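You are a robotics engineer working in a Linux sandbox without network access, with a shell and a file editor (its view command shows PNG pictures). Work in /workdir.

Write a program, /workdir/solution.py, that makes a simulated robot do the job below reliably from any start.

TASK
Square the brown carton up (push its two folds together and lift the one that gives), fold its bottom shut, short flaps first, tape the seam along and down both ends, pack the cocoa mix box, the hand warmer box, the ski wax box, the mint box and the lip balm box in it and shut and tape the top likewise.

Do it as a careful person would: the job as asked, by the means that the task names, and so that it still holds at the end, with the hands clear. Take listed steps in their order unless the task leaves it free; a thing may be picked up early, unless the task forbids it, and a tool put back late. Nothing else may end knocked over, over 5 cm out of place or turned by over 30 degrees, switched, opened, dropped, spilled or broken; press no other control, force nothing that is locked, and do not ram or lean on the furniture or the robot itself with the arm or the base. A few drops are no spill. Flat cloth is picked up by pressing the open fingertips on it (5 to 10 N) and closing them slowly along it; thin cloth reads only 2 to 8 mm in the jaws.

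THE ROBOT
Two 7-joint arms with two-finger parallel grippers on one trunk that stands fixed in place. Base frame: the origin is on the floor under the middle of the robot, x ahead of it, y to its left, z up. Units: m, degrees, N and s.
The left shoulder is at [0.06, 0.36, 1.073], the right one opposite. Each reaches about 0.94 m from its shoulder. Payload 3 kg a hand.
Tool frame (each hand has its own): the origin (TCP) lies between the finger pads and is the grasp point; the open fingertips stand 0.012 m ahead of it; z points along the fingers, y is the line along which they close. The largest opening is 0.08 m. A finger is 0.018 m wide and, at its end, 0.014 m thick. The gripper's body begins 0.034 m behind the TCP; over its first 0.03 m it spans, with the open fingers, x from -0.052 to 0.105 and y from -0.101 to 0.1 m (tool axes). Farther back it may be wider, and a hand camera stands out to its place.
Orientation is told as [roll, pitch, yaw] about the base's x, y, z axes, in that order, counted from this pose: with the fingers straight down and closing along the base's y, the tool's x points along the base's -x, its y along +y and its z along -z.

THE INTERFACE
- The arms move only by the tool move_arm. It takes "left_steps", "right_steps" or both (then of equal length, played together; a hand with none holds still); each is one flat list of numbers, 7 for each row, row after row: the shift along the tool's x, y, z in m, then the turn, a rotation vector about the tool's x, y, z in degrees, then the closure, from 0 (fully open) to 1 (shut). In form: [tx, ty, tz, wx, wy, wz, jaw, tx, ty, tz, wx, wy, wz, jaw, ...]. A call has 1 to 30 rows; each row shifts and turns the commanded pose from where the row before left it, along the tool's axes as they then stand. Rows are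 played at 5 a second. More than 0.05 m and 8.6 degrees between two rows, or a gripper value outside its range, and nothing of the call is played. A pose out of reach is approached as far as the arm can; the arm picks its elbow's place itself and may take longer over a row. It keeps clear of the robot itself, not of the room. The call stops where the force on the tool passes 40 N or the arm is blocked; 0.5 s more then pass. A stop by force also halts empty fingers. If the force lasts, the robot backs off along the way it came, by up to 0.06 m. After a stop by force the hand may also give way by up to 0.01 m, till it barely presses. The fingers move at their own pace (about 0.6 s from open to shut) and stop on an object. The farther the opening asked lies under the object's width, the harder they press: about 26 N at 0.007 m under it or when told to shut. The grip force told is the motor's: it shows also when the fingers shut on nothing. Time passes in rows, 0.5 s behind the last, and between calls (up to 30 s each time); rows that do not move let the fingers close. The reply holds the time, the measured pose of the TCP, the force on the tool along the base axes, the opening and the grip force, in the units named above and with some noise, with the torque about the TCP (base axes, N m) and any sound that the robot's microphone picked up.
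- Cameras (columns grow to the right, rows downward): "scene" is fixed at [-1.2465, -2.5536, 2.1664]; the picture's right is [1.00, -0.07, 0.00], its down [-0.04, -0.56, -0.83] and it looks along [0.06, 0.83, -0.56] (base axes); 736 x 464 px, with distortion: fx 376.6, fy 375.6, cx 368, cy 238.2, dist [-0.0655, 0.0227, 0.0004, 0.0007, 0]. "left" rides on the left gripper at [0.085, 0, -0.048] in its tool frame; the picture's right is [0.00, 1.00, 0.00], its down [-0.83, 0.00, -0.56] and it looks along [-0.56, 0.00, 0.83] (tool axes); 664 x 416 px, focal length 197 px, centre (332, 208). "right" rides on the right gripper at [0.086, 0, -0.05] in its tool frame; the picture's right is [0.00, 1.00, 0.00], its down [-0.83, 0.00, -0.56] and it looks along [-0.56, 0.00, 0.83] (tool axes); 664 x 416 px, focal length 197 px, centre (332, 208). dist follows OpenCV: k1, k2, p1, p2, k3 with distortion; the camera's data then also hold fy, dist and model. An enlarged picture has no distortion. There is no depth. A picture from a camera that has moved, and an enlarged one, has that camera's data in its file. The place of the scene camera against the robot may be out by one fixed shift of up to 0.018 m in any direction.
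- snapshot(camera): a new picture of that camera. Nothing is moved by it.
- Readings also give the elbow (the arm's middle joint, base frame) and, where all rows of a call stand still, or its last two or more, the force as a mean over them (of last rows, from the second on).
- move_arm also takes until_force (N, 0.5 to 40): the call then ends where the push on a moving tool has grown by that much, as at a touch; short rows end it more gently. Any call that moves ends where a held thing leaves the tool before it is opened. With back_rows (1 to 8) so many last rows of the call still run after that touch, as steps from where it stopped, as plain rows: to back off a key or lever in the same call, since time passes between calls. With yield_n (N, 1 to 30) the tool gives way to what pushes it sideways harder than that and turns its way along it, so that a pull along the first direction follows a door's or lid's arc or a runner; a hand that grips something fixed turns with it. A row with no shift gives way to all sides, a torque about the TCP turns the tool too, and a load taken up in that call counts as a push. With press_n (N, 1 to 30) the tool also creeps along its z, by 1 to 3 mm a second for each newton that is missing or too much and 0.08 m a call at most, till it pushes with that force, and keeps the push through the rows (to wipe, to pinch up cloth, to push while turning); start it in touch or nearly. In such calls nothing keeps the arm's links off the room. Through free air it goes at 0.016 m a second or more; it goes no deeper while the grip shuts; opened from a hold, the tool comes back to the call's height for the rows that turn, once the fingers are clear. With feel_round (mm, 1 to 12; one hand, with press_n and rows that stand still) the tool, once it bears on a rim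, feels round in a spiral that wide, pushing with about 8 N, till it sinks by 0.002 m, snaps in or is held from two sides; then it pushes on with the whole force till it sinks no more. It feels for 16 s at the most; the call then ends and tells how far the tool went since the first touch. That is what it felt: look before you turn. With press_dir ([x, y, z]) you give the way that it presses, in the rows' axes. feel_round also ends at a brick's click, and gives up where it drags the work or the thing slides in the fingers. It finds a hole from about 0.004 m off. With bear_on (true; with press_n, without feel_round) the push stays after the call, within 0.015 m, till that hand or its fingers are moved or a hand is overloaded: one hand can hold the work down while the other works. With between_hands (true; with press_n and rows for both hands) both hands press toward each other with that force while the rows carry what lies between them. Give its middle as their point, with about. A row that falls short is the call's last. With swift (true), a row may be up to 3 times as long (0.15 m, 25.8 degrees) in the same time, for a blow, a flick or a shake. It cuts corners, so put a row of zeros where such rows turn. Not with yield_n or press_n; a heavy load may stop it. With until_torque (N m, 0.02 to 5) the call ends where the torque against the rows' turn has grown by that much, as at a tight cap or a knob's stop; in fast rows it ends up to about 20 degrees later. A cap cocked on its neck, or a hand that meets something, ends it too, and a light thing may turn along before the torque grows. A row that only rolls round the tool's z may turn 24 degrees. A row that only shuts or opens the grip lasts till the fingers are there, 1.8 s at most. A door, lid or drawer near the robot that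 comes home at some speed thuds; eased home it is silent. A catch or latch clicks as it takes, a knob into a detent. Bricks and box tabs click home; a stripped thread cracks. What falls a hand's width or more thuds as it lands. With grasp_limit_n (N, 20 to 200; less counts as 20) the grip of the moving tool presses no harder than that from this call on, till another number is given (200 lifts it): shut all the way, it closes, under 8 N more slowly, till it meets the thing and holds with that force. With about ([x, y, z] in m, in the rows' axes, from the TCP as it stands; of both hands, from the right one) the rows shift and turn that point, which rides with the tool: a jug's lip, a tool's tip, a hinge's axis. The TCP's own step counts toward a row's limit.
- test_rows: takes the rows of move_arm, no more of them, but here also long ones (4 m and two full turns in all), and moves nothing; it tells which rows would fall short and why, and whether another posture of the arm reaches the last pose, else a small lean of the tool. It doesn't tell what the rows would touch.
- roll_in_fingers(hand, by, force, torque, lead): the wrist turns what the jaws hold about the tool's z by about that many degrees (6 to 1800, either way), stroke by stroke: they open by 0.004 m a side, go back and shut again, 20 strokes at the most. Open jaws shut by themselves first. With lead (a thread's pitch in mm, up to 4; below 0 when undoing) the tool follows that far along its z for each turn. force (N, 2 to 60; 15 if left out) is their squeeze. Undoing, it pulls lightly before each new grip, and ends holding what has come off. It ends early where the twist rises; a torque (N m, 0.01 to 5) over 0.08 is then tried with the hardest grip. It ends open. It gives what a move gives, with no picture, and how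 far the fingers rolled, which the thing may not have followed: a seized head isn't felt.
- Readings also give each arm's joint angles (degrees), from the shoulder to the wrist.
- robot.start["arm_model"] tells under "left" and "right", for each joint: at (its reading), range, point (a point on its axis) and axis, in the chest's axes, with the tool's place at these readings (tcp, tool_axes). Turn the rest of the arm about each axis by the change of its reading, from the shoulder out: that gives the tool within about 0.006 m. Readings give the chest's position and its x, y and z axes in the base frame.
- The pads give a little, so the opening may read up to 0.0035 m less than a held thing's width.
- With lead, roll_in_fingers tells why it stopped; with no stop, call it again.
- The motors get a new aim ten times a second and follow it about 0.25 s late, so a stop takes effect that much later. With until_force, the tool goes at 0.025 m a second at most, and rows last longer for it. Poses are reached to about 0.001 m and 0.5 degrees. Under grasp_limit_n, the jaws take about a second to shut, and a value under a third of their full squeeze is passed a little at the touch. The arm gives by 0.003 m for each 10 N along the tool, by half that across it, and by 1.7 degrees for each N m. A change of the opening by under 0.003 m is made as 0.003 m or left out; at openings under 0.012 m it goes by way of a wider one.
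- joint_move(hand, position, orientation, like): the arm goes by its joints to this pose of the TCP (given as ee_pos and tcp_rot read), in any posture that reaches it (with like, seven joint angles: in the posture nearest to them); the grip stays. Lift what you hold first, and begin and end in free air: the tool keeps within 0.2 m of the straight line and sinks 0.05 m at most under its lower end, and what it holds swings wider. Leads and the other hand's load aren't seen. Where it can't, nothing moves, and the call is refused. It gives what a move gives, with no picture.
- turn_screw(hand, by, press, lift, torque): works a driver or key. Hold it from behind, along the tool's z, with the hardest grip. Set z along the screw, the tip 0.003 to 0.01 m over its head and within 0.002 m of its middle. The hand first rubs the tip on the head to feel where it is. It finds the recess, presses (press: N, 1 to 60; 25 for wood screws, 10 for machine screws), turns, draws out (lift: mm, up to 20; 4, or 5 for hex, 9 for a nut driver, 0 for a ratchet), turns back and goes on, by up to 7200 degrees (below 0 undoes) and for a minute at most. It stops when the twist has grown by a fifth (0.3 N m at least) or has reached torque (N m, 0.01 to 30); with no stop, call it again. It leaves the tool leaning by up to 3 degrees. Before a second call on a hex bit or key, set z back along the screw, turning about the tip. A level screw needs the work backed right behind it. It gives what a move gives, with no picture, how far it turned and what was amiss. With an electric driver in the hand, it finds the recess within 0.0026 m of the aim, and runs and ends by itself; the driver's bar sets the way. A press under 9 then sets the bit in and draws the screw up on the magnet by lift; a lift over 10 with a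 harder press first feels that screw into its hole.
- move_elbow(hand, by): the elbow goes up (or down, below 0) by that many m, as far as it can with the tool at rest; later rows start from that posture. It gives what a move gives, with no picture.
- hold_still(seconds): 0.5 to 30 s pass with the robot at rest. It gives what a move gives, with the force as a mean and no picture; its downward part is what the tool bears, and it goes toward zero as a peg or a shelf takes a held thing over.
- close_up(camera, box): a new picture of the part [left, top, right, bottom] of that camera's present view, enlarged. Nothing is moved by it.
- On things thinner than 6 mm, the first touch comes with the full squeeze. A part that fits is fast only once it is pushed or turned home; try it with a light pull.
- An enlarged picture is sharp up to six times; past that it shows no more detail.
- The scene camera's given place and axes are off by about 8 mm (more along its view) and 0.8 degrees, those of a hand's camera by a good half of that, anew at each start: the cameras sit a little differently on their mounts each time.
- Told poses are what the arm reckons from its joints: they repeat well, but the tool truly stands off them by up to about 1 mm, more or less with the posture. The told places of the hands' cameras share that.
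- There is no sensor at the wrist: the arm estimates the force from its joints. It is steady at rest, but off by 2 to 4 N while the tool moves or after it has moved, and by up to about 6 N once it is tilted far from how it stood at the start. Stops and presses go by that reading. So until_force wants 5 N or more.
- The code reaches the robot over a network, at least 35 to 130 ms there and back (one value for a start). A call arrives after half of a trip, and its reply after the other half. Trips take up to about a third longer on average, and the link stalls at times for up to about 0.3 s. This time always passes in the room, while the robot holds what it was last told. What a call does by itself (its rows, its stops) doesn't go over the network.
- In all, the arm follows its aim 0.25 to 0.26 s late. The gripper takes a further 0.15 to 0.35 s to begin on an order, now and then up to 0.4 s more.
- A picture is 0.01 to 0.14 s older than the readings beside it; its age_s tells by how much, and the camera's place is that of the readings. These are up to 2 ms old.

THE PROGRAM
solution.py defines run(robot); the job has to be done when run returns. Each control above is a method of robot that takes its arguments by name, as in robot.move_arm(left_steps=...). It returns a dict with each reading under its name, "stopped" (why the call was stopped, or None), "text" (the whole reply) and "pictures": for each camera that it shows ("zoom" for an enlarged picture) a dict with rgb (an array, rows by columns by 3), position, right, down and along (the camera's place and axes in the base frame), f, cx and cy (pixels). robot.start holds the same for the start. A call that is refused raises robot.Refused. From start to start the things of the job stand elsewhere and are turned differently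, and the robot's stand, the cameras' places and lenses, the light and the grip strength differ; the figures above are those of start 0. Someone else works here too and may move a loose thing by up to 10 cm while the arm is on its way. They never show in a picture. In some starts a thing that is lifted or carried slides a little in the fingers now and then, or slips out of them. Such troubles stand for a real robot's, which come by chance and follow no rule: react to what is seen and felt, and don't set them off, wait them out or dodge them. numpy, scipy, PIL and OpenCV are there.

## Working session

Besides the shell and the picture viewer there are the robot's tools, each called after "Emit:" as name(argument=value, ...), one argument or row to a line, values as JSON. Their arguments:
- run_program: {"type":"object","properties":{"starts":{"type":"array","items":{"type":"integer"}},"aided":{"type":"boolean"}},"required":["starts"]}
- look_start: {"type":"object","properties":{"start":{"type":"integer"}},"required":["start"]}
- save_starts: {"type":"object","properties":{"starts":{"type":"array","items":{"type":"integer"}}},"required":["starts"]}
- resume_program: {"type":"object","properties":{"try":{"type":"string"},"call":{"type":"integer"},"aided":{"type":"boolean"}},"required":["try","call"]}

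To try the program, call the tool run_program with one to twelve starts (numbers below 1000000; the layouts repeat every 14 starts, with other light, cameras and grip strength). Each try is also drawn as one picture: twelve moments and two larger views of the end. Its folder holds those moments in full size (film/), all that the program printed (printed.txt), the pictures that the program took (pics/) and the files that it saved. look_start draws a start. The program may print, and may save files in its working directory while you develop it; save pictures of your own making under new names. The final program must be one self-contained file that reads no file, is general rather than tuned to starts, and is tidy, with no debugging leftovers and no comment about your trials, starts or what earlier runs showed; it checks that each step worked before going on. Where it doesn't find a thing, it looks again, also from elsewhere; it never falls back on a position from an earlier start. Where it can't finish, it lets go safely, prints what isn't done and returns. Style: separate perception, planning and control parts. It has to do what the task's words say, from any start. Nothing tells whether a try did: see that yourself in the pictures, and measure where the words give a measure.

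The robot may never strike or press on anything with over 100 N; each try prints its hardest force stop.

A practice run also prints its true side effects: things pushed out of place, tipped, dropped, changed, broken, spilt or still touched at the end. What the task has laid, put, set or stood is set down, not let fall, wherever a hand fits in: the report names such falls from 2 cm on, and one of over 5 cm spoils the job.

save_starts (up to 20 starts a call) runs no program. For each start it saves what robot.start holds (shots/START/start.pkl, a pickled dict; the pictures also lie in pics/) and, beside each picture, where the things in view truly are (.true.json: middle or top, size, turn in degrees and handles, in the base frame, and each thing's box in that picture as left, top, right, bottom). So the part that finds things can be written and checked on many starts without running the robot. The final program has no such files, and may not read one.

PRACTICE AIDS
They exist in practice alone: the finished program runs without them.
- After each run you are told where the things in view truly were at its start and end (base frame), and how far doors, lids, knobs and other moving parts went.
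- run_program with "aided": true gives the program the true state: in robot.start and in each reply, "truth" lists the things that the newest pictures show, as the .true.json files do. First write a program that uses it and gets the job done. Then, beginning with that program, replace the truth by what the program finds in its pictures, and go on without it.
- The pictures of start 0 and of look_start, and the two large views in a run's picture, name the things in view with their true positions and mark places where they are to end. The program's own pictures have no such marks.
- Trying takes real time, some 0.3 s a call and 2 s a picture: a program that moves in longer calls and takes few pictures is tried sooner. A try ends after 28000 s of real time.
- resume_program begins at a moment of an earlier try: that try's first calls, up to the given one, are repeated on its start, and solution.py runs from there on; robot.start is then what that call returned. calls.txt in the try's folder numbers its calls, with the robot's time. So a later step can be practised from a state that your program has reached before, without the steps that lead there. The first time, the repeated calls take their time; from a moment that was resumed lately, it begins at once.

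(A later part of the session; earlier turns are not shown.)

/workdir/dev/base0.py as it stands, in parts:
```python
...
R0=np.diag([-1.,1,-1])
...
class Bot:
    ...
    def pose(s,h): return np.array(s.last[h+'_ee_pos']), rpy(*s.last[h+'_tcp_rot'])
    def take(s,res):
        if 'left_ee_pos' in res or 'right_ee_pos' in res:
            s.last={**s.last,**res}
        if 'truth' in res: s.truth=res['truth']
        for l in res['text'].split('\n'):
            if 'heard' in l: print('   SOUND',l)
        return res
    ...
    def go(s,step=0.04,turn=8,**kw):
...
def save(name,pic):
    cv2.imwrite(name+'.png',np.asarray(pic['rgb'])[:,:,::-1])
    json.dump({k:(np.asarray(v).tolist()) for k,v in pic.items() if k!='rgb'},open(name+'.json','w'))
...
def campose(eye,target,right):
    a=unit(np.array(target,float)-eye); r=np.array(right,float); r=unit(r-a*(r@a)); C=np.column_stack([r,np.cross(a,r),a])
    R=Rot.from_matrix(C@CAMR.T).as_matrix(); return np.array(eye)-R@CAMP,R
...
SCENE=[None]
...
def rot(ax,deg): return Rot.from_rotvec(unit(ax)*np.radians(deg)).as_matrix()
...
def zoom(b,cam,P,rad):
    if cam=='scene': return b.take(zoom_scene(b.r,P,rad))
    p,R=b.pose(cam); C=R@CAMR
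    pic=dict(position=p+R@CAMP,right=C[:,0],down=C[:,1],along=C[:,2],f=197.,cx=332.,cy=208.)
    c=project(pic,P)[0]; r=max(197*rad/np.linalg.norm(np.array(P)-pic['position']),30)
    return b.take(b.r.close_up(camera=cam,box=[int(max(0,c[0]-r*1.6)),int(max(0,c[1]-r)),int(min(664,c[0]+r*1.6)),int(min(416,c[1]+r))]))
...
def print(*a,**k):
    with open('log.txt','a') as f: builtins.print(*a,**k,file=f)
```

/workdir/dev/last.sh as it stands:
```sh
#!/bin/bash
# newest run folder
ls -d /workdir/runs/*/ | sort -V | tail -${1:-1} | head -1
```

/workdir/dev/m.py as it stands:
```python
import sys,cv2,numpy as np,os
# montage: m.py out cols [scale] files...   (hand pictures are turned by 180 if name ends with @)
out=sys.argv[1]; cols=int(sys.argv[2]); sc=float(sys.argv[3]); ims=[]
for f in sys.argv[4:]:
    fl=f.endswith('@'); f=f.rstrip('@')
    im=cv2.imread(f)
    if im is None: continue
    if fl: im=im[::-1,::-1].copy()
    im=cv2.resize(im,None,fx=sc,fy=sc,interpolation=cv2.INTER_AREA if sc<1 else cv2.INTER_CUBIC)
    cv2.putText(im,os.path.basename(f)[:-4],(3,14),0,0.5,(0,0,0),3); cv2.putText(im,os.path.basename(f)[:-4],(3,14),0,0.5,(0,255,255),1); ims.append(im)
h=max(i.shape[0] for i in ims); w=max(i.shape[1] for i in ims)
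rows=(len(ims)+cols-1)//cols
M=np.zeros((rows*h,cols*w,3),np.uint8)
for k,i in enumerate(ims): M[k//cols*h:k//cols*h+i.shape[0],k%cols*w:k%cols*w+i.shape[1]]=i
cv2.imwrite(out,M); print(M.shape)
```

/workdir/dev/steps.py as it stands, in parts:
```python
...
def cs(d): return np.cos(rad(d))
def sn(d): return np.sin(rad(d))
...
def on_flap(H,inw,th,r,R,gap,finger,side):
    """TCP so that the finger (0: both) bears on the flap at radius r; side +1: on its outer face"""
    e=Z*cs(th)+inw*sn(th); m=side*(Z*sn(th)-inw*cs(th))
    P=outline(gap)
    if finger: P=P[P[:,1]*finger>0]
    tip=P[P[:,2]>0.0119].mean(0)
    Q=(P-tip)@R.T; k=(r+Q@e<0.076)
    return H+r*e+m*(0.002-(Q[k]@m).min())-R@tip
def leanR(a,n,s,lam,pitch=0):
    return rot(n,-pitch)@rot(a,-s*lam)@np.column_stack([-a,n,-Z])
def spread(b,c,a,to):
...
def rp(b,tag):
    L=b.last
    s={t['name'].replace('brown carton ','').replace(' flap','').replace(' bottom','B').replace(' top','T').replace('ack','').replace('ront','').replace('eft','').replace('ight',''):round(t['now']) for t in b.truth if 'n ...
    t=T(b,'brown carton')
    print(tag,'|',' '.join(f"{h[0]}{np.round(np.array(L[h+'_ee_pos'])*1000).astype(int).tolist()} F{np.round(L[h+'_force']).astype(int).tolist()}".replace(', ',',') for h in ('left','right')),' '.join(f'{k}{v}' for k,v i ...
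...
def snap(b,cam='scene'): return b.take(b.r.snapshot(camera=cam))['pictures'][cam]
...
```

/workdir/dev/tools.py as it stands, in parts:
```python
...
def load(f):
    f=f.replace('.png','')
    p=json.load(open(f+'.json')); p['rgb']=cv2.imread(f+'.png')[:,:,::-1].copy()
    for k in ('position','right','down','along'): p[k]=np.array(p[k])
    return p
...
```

```bash
cd /workdir; P=$(dev/last.sh); grep -v '^: t=' $P/log.txt | cut -c1-230 ; python3 dev/m.py v/a.png 4 0.55 $(ls $P/pics/*zoom.png | tail -7) $(ls $P/pics/*right.png | tail -1)
```

```text
over roller[856, -582, 798] F[1.3, -1.0, -5.1] M[0.07, 0.32, -0.02] w0.022 LF[-1.5, -0.2, 0.6] ([0.684, 0.012, 0.866], 165.0, 90) {} 
down roller[856, -581, 771] F[-1.0, -1.4, -2.7] M[0.08, -0.21, 0.06] w0.022 LF[-1.4, -0.2, 0.8] ([0.684, 0.012, 0.866], 165.0, 90) {} stopped in row 18 (right hand): the force on the tool changed by as much as was asked; the comma
{'name': 'red tape gun', 'centre': [0.713, -0.542, 0.769], 'size': [0.307, 0.125, 0.058], 'yaw': 4.0, 'tilt': 0, 'foot_top_z': [0.74, 0.798], 'handles': [[0.621, -0.565, 0.769]]}
pre | l[668,91,919] F[-3,1,0] r[592,-198,917] F[2,-2,-1] bB90 bT1 fB90 l wall90 rB90 ([0.684, 0.012, 0.866], 165.0, 90) 
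beside | l[661,62,879] F[-4,1,0] r[600,-169,878] F[2,-1,-1] bB90 bT1 fB90 l wall90 rB90 ([0.684, 0.012, 0.866], 165.0, 90) 
near | l[654,36,879] F[-2,2,-1] r[606,-142,878] F[2,-2,-2] bB90 bT1 fB90 l wall90 rB90 ([0.684, 0.012, 0.866], 165.0, 90) 
squeezed | l[656,35,879] F[1,16,1] r[609,-142,878] F[-4,-19,1] bB90 fB90 l wall90 rB90 ([0.686, 0.012, 0.866], 165.0, 90) 
{'left': [0.0048, 0.0082, 0.0008], 'right': [0.0009, -0.0087, 0.0003]}
lifted | l[657,35,942] F[0,14,-2] r[610,-142,940] F[-3,-18,-2] bB90 fB90 l wall90 rB90 ([0.687, 0.012, 0.929], 165.0, 90) 
{'left': [0.0055, 0.0082, -0.0003], 'right': [0.002, -0.0089, -0.0015]}
turned | l[714,20,964] F[4,14,-2] r[668,-156,964] F[-5,-17,1] bB90 fB90 l wall90 rB90 ([0.699, 0.01, 0.929], -70.0, 90) 
{'left': [0.0063, 0.0088, -0.0012], 'right': [0.0025, -0.0084, -0.0015]}
lowered | l[714,20,890] F[3,15,2] r[666,-156,888] F[-4,-15,2] bB90 fB90 l wall90 rB90 ([0.698, 0.01, 0.855], -99.0, 91) 
released | l[716,42,891] F[-3,-1,0] r[658,-179,889] F[1,-1,-1] bB90 fB90 l wall90 rB90 ([0.696, 0.009, 0.854], -105.0, 90) 
pre | l[682,88,935] F[-2,0,0] r[605,-202,934] F[2,-1,-2] bB90 fB90 l wall90 rB90 ([0.696, 0.009, 0.854], -105.0, 90) 
beside | l[674,59,894] F[-4,0,1] r[613,-173,894] F[1,-3,-3] bB90 fB90 l wall90 rB90 ([0.696, 0.009, 0.854], -105.0, 90) 
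near | l[667,33,894] F[-3,0,1] r[620,-146,893] F[1,-2,-1] bB90 fB90 l wall90 rB90 ([0.696, 0.009, 0.854], -105.0, 90) 
squeezed | l[668,32,894] F[0,15,2] r[622,-146,893] F[-3,-15,0] bB90 fB90 l wall90 rB90 ([0.697, 0.009, 0.854], -107.0, 90) 
{'left': [0.0039, 0.0081, 0.0008], 'right': [0.0, -0.009, -0.0001]}
lifted | l[669,32,970] F[-2,14,-1] r[622,-145,969] F[-1,-15,-3] bB90 fB90 l wall90 rB90 ([0.697, 0.009, 0.929], 2.0, 90) 
{'left': [0.0044, 0.0085, -0.0003], 'right': [0.0006, -0.0086, -0.0008]}
turned | l[725,18,964] F[1,13,1] r[678,-158,961] F[-4,-14,-2] bB90 fB90 l wall90 rB90 ([0.682, 0.015, 0.93], -15.0, 91) 
{'left': [0.0049, 0.0088, 0.0007], 'right': [0.0005, -0.008, -0.0017]}
lowered | l[724,18,830] F[1,14,1] r[676,-159,827] F[-3,-16,-2] bB90 fB90 l wall90 rB90 ([0.682, 0.015, 0.797], -15.0, 92) 
released | l[728,40,830] F[-3,0,1] r[668,-182,829] F[2,-2,-2] bB90 fB90 l wall90 rB90 ([0.68, 0.013, 0.792], -15.0, 90) 
{'name': 'brown carton', 'centre': [0.68, 0.013, 0.792], 'size': [0.22, 0.101, 0.004], 'yaw': -15.0, 'tilt': 90, 'foot_top_z': [0.742, 0.843]}
{'name': 'cocoa mix box', 'centre': [0.803, 0.141, 0.758], 'size': [0.105, 0.052, 0.036], 'yaw': 126.0, 'tilt': 0, 'foot_top_z': [0.74, 0.776]}
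{'name': 'hand warmer box', 'centre': [0.748, 0.326, 0.758], 'size': [0.1, 0.052, 0.036], 'yaw': 120.0, 'tilt': 0, 'foot_top_z': [0.74, 0.776]}
{'name': 'mint box', 'centre': [0.762, -0.386, 0.752], 'size': [0.08, 0.046, 0.024], 'yaw': -169.0, 'tilt': 0, 'foot_top_z': [0.74, 0.764]}
{'name': 'lip balm box', 'centre': [0.857, -0.359, 0.751], 'size': [0.075, 0.04, 0.022], 'yaw': 71.0, 'tilt': 0, 'foot_top_z': [0.74, 0.762]}
{'name': 'brown carton back top flap', 'centre': [0.64, -0.135, 0.881], 'handles': [[0.64, -0.134, 0.911]], 'moves': 'turns', 'axis': [-0.96, 0.26, 0.0], 'pivot': [0.64, -0.135, 0.843], 'now': 0.6, 'shut_open': [90.0, 0.0]}
{'name': 'brown carton front top flap', 'centre': [0.68, 0.013, 0.881], 'handles': [[0.68, 0.012, 0.911]], 'moves': 'turns', 'axis': [0.96, -0.26, 0.0], 'pivot': [0.68, 0.013, 0.843], 'now': 0.9, 'shut_open': [90.0, 0.0]}
{'name': 'brown carton back wall', 'centre': [0.64, -0.135, 0.792], 'moves': 'turns', 'axis': [0.0, 0.0, -1.0], 'pivot': [0.747, -0.162, 0.792], 'now': 90.3, 'shut_open': [90.0, 0.0]}
{'name': 'brown carton right top flap', 'centre': [0.768, -0.09, 0.877], 'handles': [[0.768, -0.09, 0.907]], 'moves': 'turns', 'axis': [-0.26, -0.97, 0.0], 'pivot': [0.768, -0.09, 0.839], 'now': 0.1, 'shut_open': [90.0, 0.0]}
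{'name': 'brown carton back bottom flap', 'centre': [0.65, -0.098, 0.742], 'handles': [[0.692, -0.079, 0.742]], 'moves': 'turns', 'axis': [0.96, -0.26, 0.0], 'pivot': [0.64, -0.135, 0.742], 'now': 90.2, 'shut_open': [90.0, 0.0]}
{'name': 'brown carton front bottom flap', 'centre': [0.67, -0.023, 0.742], 'handles': [[0.628, -0.043, 0.742]], 'moves': 'turns', 'axis': [-0.96, 0.26, 0.0], 'pivot': [0.68, 0.013, 0.742], 'now': 90.2, 'shut_open': [90.0, 0.0]}
{'name': 'brown carton right wall', 'centre': [0.768, -0.09, 0.792], 'moves': 'turns', 'axis': [0.0, 0.0, -1.0], 'pivot': [0.786, -0.017, 0.792], 'now': 89.7, 'shut_open': [90.0, 0.0]}
{'name': 'brown carton right bottom flap', 'centre': [0.731, -0.08, 0.746], 'handles': [[0.708, -0.049, 0.746]], 'moves': 'turns', 'axis': [0.26, 0.97, 0.0], 'pivot': [0.768, -0.09, 0.746], 'now': 89.9, 'shut_open': [90.0, 0.0]}
{'name': 'brown carton left top flap', 'centre': [0.552, -0.032, 0.877], 'handles': [[0.552, -0.032, 0.907]], 'moves': 'turns', 'axis': [0.26, 0.97, 0.0], 'pivot': [0.552, -0.032, 0.839], 'now': 0.0, 'shut_open': [90.0, 0.0]}
{'name': 'brown carton left wall', 'centre': [0.552, -0.032, 0.792], 'moves': 'turns', 'axis': [0.0, 0.0, -1.0], 'pivot': [0.534, -0.105, 0.792], 'now': 89.7, 'shut_open': [90.0, 0.0]}
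{'name': 'red tape gun', 'centre': [0.713, -0.542, 0.769], 'size': [0.307, 0.125, 0.058], 'yaw': 4.0, 'tilt': 0, 'foot_top_z': [0.74, 0.798], 'handles': [[0.621, -0.565, 0.769]]}
(508, 1620, 3)
```

View /workdir/v/a.png

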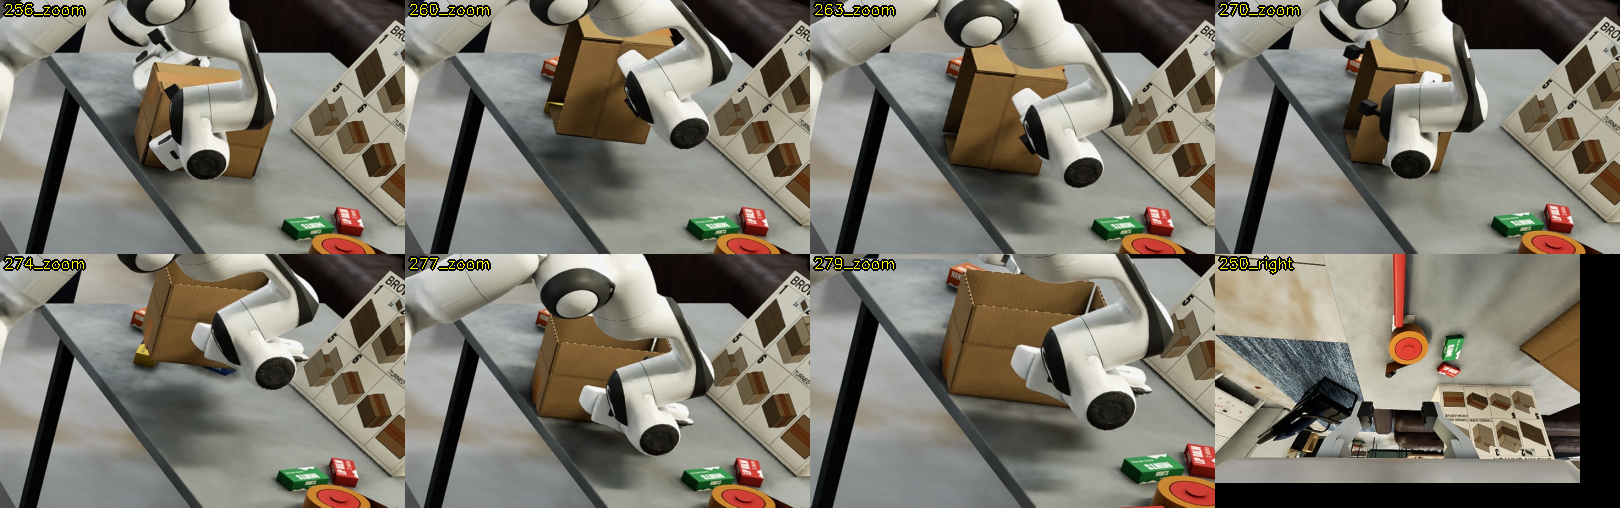

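```bash
cd /workdir; tail -2 runs/036_start5/calls.txt; cat >> dev/steps.py <<'E'
def press_out(b,c,a,ths,hold):
    n=np.cross(Z,a); HS=(('left',1),('right',-1))
    for th in ths:
        W={}
        for h,s in HS:
            lam=np.interp(-th,[60,100,170],[0,0,30]); R=leanR(a,n,s,lam); H=c+s*0.077*n+0.051*Z
            W[h]=(on_flap(H,-s*n,th,0.045,R,0.0,0,-1),R,1.)
        if th==ths[0]: b.go(**{h:(w[0]+0.06*Z,w[1],1.) for h,w in W.items()})
        b.go(**W,step=0.008)
    rp(b,f'out {th}')
    if hold: b.take(b.r.hold_still(seconds=hold))
    b.go(**{h:[(b.cmd[h][0]+s*0.04*n,),(b.cmd[h][0]+s*0.06*n+0.03*Z,),(b.cmd[h][0]+s*0.05*n+0.13*Z,)] for h,s in HS},step=0.02); zoom(b,'scene',c,0.25); rp(b,'rest')
E
cat dev/base0.py dev/steps.py - > solution.py <<'E'
def run(robot):
    b=Bot(robot); SCENE[0]=snap(b); c=np.array([0.66,-0.061,0.792]); a=rot(Z,-15)@X; n=np.cross(Z,a)
    b.go(left=(c+0.17*n+0.25*Z,leanR(a,n,1,30)),right=(c-0.17*n+0.25*Z,leanR(a,n,-1,30)))
    spread(b,c,a,-120); zoom(b,'scene',c,0.25); rp(b,'rest')
    b.take(b.r.hold_still(seconds=10)); zoom(b,'scene',c,0.25); rp(b,'rest 10')
    press_out(b,c,a,[-60,-75,-90,-105,-120],10)
    press_out(b,c,a,[-60,-75,-90,-105,-120,-135,-150],0)
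    press_out(b,c,a,[-60,-75,-90,-105,-120,-135,-150,-165],0)
    press_out(b,c,a,[-75,-90,-105,-120,-135,-150,-165],10)
    b.take(b.r.hold_still(seconds=30)); zoom(b,'scene',c,0.25); rp(b,'rest 30')
E
```

```text
234 323.6 s move_arm
235 323.7 s close_up
```

Emit:
resume_program(
  try="036_start5",
  call=235,
  aided=true,
)

```text
start 5: the program ran to its end; ended at 452 s after 63 calls; force stops 0; side effects: none; picture: runs/037_start5/film.png
truly, at the start (base frame, m): brown carton middle [0.722, -0.046, 0.742], turned -89.0 degrees; cocoa mix box middle [0.803, 0.141, 0.758], turned 126.0 degrees; brown carton inside top [0.678, -0.047, 0.818], turned -89.0 degrees; hand warmer box middle [0.748, 0.326, 0.758], turned 120.0 degrees; ski wax box middle [0.673, 0.176, 0.754], turned -122.0 degrees; mint box middle [0.762, -0.386, 0.752], turned -169.0 degrees; lip balm box middle [0.857, -0.359, 0.751], turned 71.0 degrees; brown carton back bottom flap middle [0.637, -0.198, 0.751], turned to 0.0 degrees (shut 90.0, open 0.0); brown carton back wall middle [0.725, -0.196, 0.751], turned to 178.0 degrees (shut 90.0, open 0.0); brown carton back top flap middle [0.814, -0.194, 0.751], turned to 0.0 degrees (shut 90.0, open 0.0); brown carton front bottom flap middle [0.634, -0.048, 0.742], turned to 0.0 degrees (shut 90.0, open 0.0); brown carton left bottom flap middle [0.637, -0.013, 0.748], turned to 0.0 degrees (shut 90.0, open 0.0); brown carton left wall middle [0.722, -0.011, 0.748], turned to 2.0 degrees (shut 90.0, open 0.0); brown carton left top flap middle [0.807, -0.01, 0.748], turned to 0.0 degrees (shut 90.0, open 0.0); brown carton front top flap middle [0.811, -0.045, 0.742], turned to 0.0 degrees (shut 90.0, open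 0.0); red tape gun middle [0.712, -0.542, 0.769], turned 4.0 degrees
truly, at the end (base frame, m): brown carton middle [0.68, 0.014, 0.792], turned -15.0 degrees; cocoa mix box middle [0.803, 0.141, 0.758], turned 126.0 degrees; brown carton inside top [0.66, -0.06, 0.748], turned -15.0 degrees; hand warmer box middle [0.748, 0.326, 0.758], turned 120.0 degrees; ski wax box middle [0.673, 0.176, 0.754], turned -122.0 degrees; mint box middle [0.762, -0.386, 0.752], turned -169.0 degrees; lip balm box middle [0.857, -0.359, 0.751], turned 71.0 degrees; brown carton back top flap middle [0.63, -0.171, 0.839], turned to -96.0 degrees (shut 90.0, open 0.0); brown carton front top flap middle [0.69, 0.051, 0.838], turned to -97.8 degrees (shut 90.0, open 0.0); brown carton back wall middle [0.64, -0.134, 0.792], turned to 90.3 degrees (shut 90.0, open 0.0); brown carton left top flap middle [0.552, -0.03, 0.877], turned to 0.0 degrees (shut 90.0, open 0.0); brown carton right top flap middle [0.768, -0.089, 0.877], turned to 0.1 degrees (shut 90.0, open 0.0); brown carton front bottom flap middle [0.67, -0.022, 0.742], turned to 90.1 degrees (shut 90.0, open 0.0); brown carton back bottom flap middle [0.65, -0.097, 0.742], turned to 90.1 degrees (shut 90.0, open 0.0); brown carton left wall middle [0.552, -0.03, 0.792], turned to 89.7 degrees (shut 90.0, open 0.0); brown carton right wall middle [0.768, -0.089, 0.792], turned to 89.7 degrees (shut 90.0, open 0.0)
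truly, parts that move: brown carton back bottom flap turns from 90 (shut) to 0 (open) degrees: 0 at the start, 0 to 90.3 on the way, 90.1 at the end; brown carton back wall turns from 90 (shut) to 0 (open) degrees: 178 at the start, 90.3 to 178 on the way, 90.3 at the end; brown carton back top flap turns from 90 (shut) to 0 (open) degrees: 0 at the start, -158.1 to 1.4 on the way, -96 at the end; brown carton front bottom flap turns from 90 (shut) to 0 (open) degrees: 0 at the start, 0 to 90.3 on the way, 90.1 at the end; brown carton left bottom flap turns from 90 (shut) to 0 (open) degrees: 0 at the start, 0 to 0 on the way, 0 at the end; brown carton left wall turns from 90 (shut) to 0 (open) degrees: 2 at the start, 2 to 89.7 on the way, 89.7 at the end; brown carton left top flap turns from 90 (shut) to 0 (open) degrees: 0 at the start, 0 to 0 on the way, 0 at the end; brown carton front top flap turns from 90 (shut) to 0 (open) degrees: 0 at the start, -160.9 to 0.9 on the way, -97.8 at the end
```

```bash
cd /workdir; P=$(dev/last.sh); grep -v '^: t=' $P/log.txt | cut -c1-230 ; python3 dev/m.py v/a.png 4 0.55 $(ls $P/pics/*zoom.png | tail -8)
```

```text
above | l[690,49,965] F[-1,0,1] r[631,-171,965] F[1,-2,0] bB90 fB90 l wall90 rB90 ([0.68, 0.013, 0.792], -15.0, 90) 
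spread (5, 30, 0.105) | l[684,29,935] F[-2,0,1] r[636,-151,936] F[2,-1,-2] bB90 fB90 l wall90 rB90 ([0.68, 0.013, 0.792], -15.0, 90) 
spread (5, 30, 0.055) | l[684,29,884] F[-1,0,2] r[636,-151,885] F[0,-1,0] bB90 fB90 l wall90 rB90 ([0.68, 0.013, 0.792], -15.0, 90) 
spread (0, 30, 0.055) | l[686,37,884] F[-2,-2,1] r[634,-159,885] F[0,-2,-1] bB90 fB90 l wall90 rB90 ([0.68, 0.013, 0.792], -15.0, 90) 
spread (-15, 30, 0.055) | l[691,57,886] F[-3,-6,0] r[628,-178,886] F[3,5,-1] bB90 bT-13 fB90 fT-13 l wall90 rB90 ([0.679, 0.013, 0.795], -15.0, 90) 
spread (-30, 30, 0.055) | l[696,75,882] F[-4,-9,1] r[623,-197,882] F[2,5,-2] bB90 bT-30 fB90 fT-30 l wall90 rB90 ([0.676, 0.014, 0.796], -15.0, 90) 
spread (-45, 25, 0.052) | l[699,85,878] F[-3,-8,1] r[620,-207,878] F[2,5,0] bB90 bT-43 fB90 fT-40 l wall90 rB90 ([0.679, 0.014, 0.792], -15.0, 90) 
spread (-60, 20, 0.05) | l[702,96,872] F[-3,-7,3] r[618,-218,871] F[2,5,3] bB90 bT-58 fB90 fT-55 l wall90 rB90 ([0.68, 0.014, 0.792], -15.0, 90) 
spread (-75, 10, 0.045) | l[704,101,867] F[-2,-1,7] r[618,-223,867] F[0,0,6] bB90 bT-71 fB90 fT-70 l wall90 rB90 ([0.68, 0.014, 0.792], -15.0, 90) 
spread (-90, 0, 0.04) | l[704,99,860] F[0,1,7] r[619,-221,860] F[0,-2,5] bB90 bT-86 fB90 fT-85 l wall90 rB90 ([0.68, 0.014, 0.792], -15.0, 90) 
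spread (-105, 0, 0.04) | l[704,99,853] F[0,3,9] r[619,-221,852] F[-1,-4,7] bB90 bT-96 fB90 fT-94 l wall90 rB90 ([0.68, 0.014, 0.792], -15.0, 90) 
spread (-120, 0, 0.04) | l[704,97,844] F[-1,3,10] r[619,-219,843] F[0,-4,4] bB90 bT-111 fB90 fT-110 l wall90 rB90 ([0.68, 0.014, 0.792], -15.0, 90) 
up | l[702,95,960] F[-1,-2,1] r[619,-218,960] F[0,-1,-1] bB90 bT-56 fB90 fT-55 l wall90 rB90 ([0.679, 0.014, 0.792], -15.0, 90) 
rest | l[702,95,960] F[-1,-2,1] r[619,-218,960] F[0,-1,-1] bB90 bT-56 fB90 fT-55 l wall90 rB90 ([0.679, 0.014, 0.792], -15.0, 90) 
rest 10 | l[702,95,960] F[-1,-1,1] r[619,-218,960] F[0,-1,-1] bB90 bT-56 fB90 fT-55 l wall90 rB90 ([0.679, 0.014, 0.792], -15.0, 90) 
out -120 | l[692,57,842] F[-4,1,11] r[629,-178,842] F[-1,2,7] bB90 bT-112 fB90 fT-112 l wall90 rB90 ([0.679, 0.014, 0.792], -15.0, 90) 
rest | l[705,105,968] F[-2,0,1] r[616,-227,969] F[0,-3,-1] bB90 bT-67 fB90 fT-67 l wall90 rB90 ([0.679, 0.015, 0.792], -15.0, 90) 
out -150 | l[690,50,825] F[-2,2,10] r[631,-171,824] F[0,-2,7] bB90 bT-142 fB90 fT-144 l wall90 rB90 ([0.68, 0.014, 0.792], -15.0, 90) 
rest | l[703,97,950] F[-1,-1,0] r[618,-219,950] F[2,0,-1] bB90 bT-75 fB90 fT-75 l wall90 rB90 ([0.68, 0.015, 0.792], -15.0, 90) 
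out -165 | l[689,44,816] F[-2,5,10] r[633,-165,816] F[1,-3,7] bB90 bT-157 fB90 fT-160 l wall90 rB90 ([0.68, 0.015, 0.792], -15.0, 90) 
rest | l[700,90,943] F[-2,-1,-1] r[620,-212,944] F[1,-2,-1] bB90 bT-83 fB90 fT-84 l wall90 rB90 ([0.68, 0.015, 0.792], -15.0, 90) 
out -165 | l[689,44,815] F[-1,6,6] r[633,-164,815] F[-1,-4,5] bB90 bT-158 fB90 fT-160 l wall90 rB90 ([0.68, 0.015, 0.792], -15.0, 90) 
rest | l[700,89,943] F[0,-1,0] r[620,-212,944] F[1,-1,-2] bB90 bT-96 fB90 fT-98 l wall90 rB90 ([0.68, 0.014, 0.792], -15.0, 90) 
rest 30 | l[700,89,943] F[-1,-1,0] r[620,-211,944] F[0,-1,-2] bB90 bT-96 fB90 fT-98 l wall90 rB90 ([0.68, 0.014, 0.792], -15.0, 90) 
(508, 1620, 3)
```

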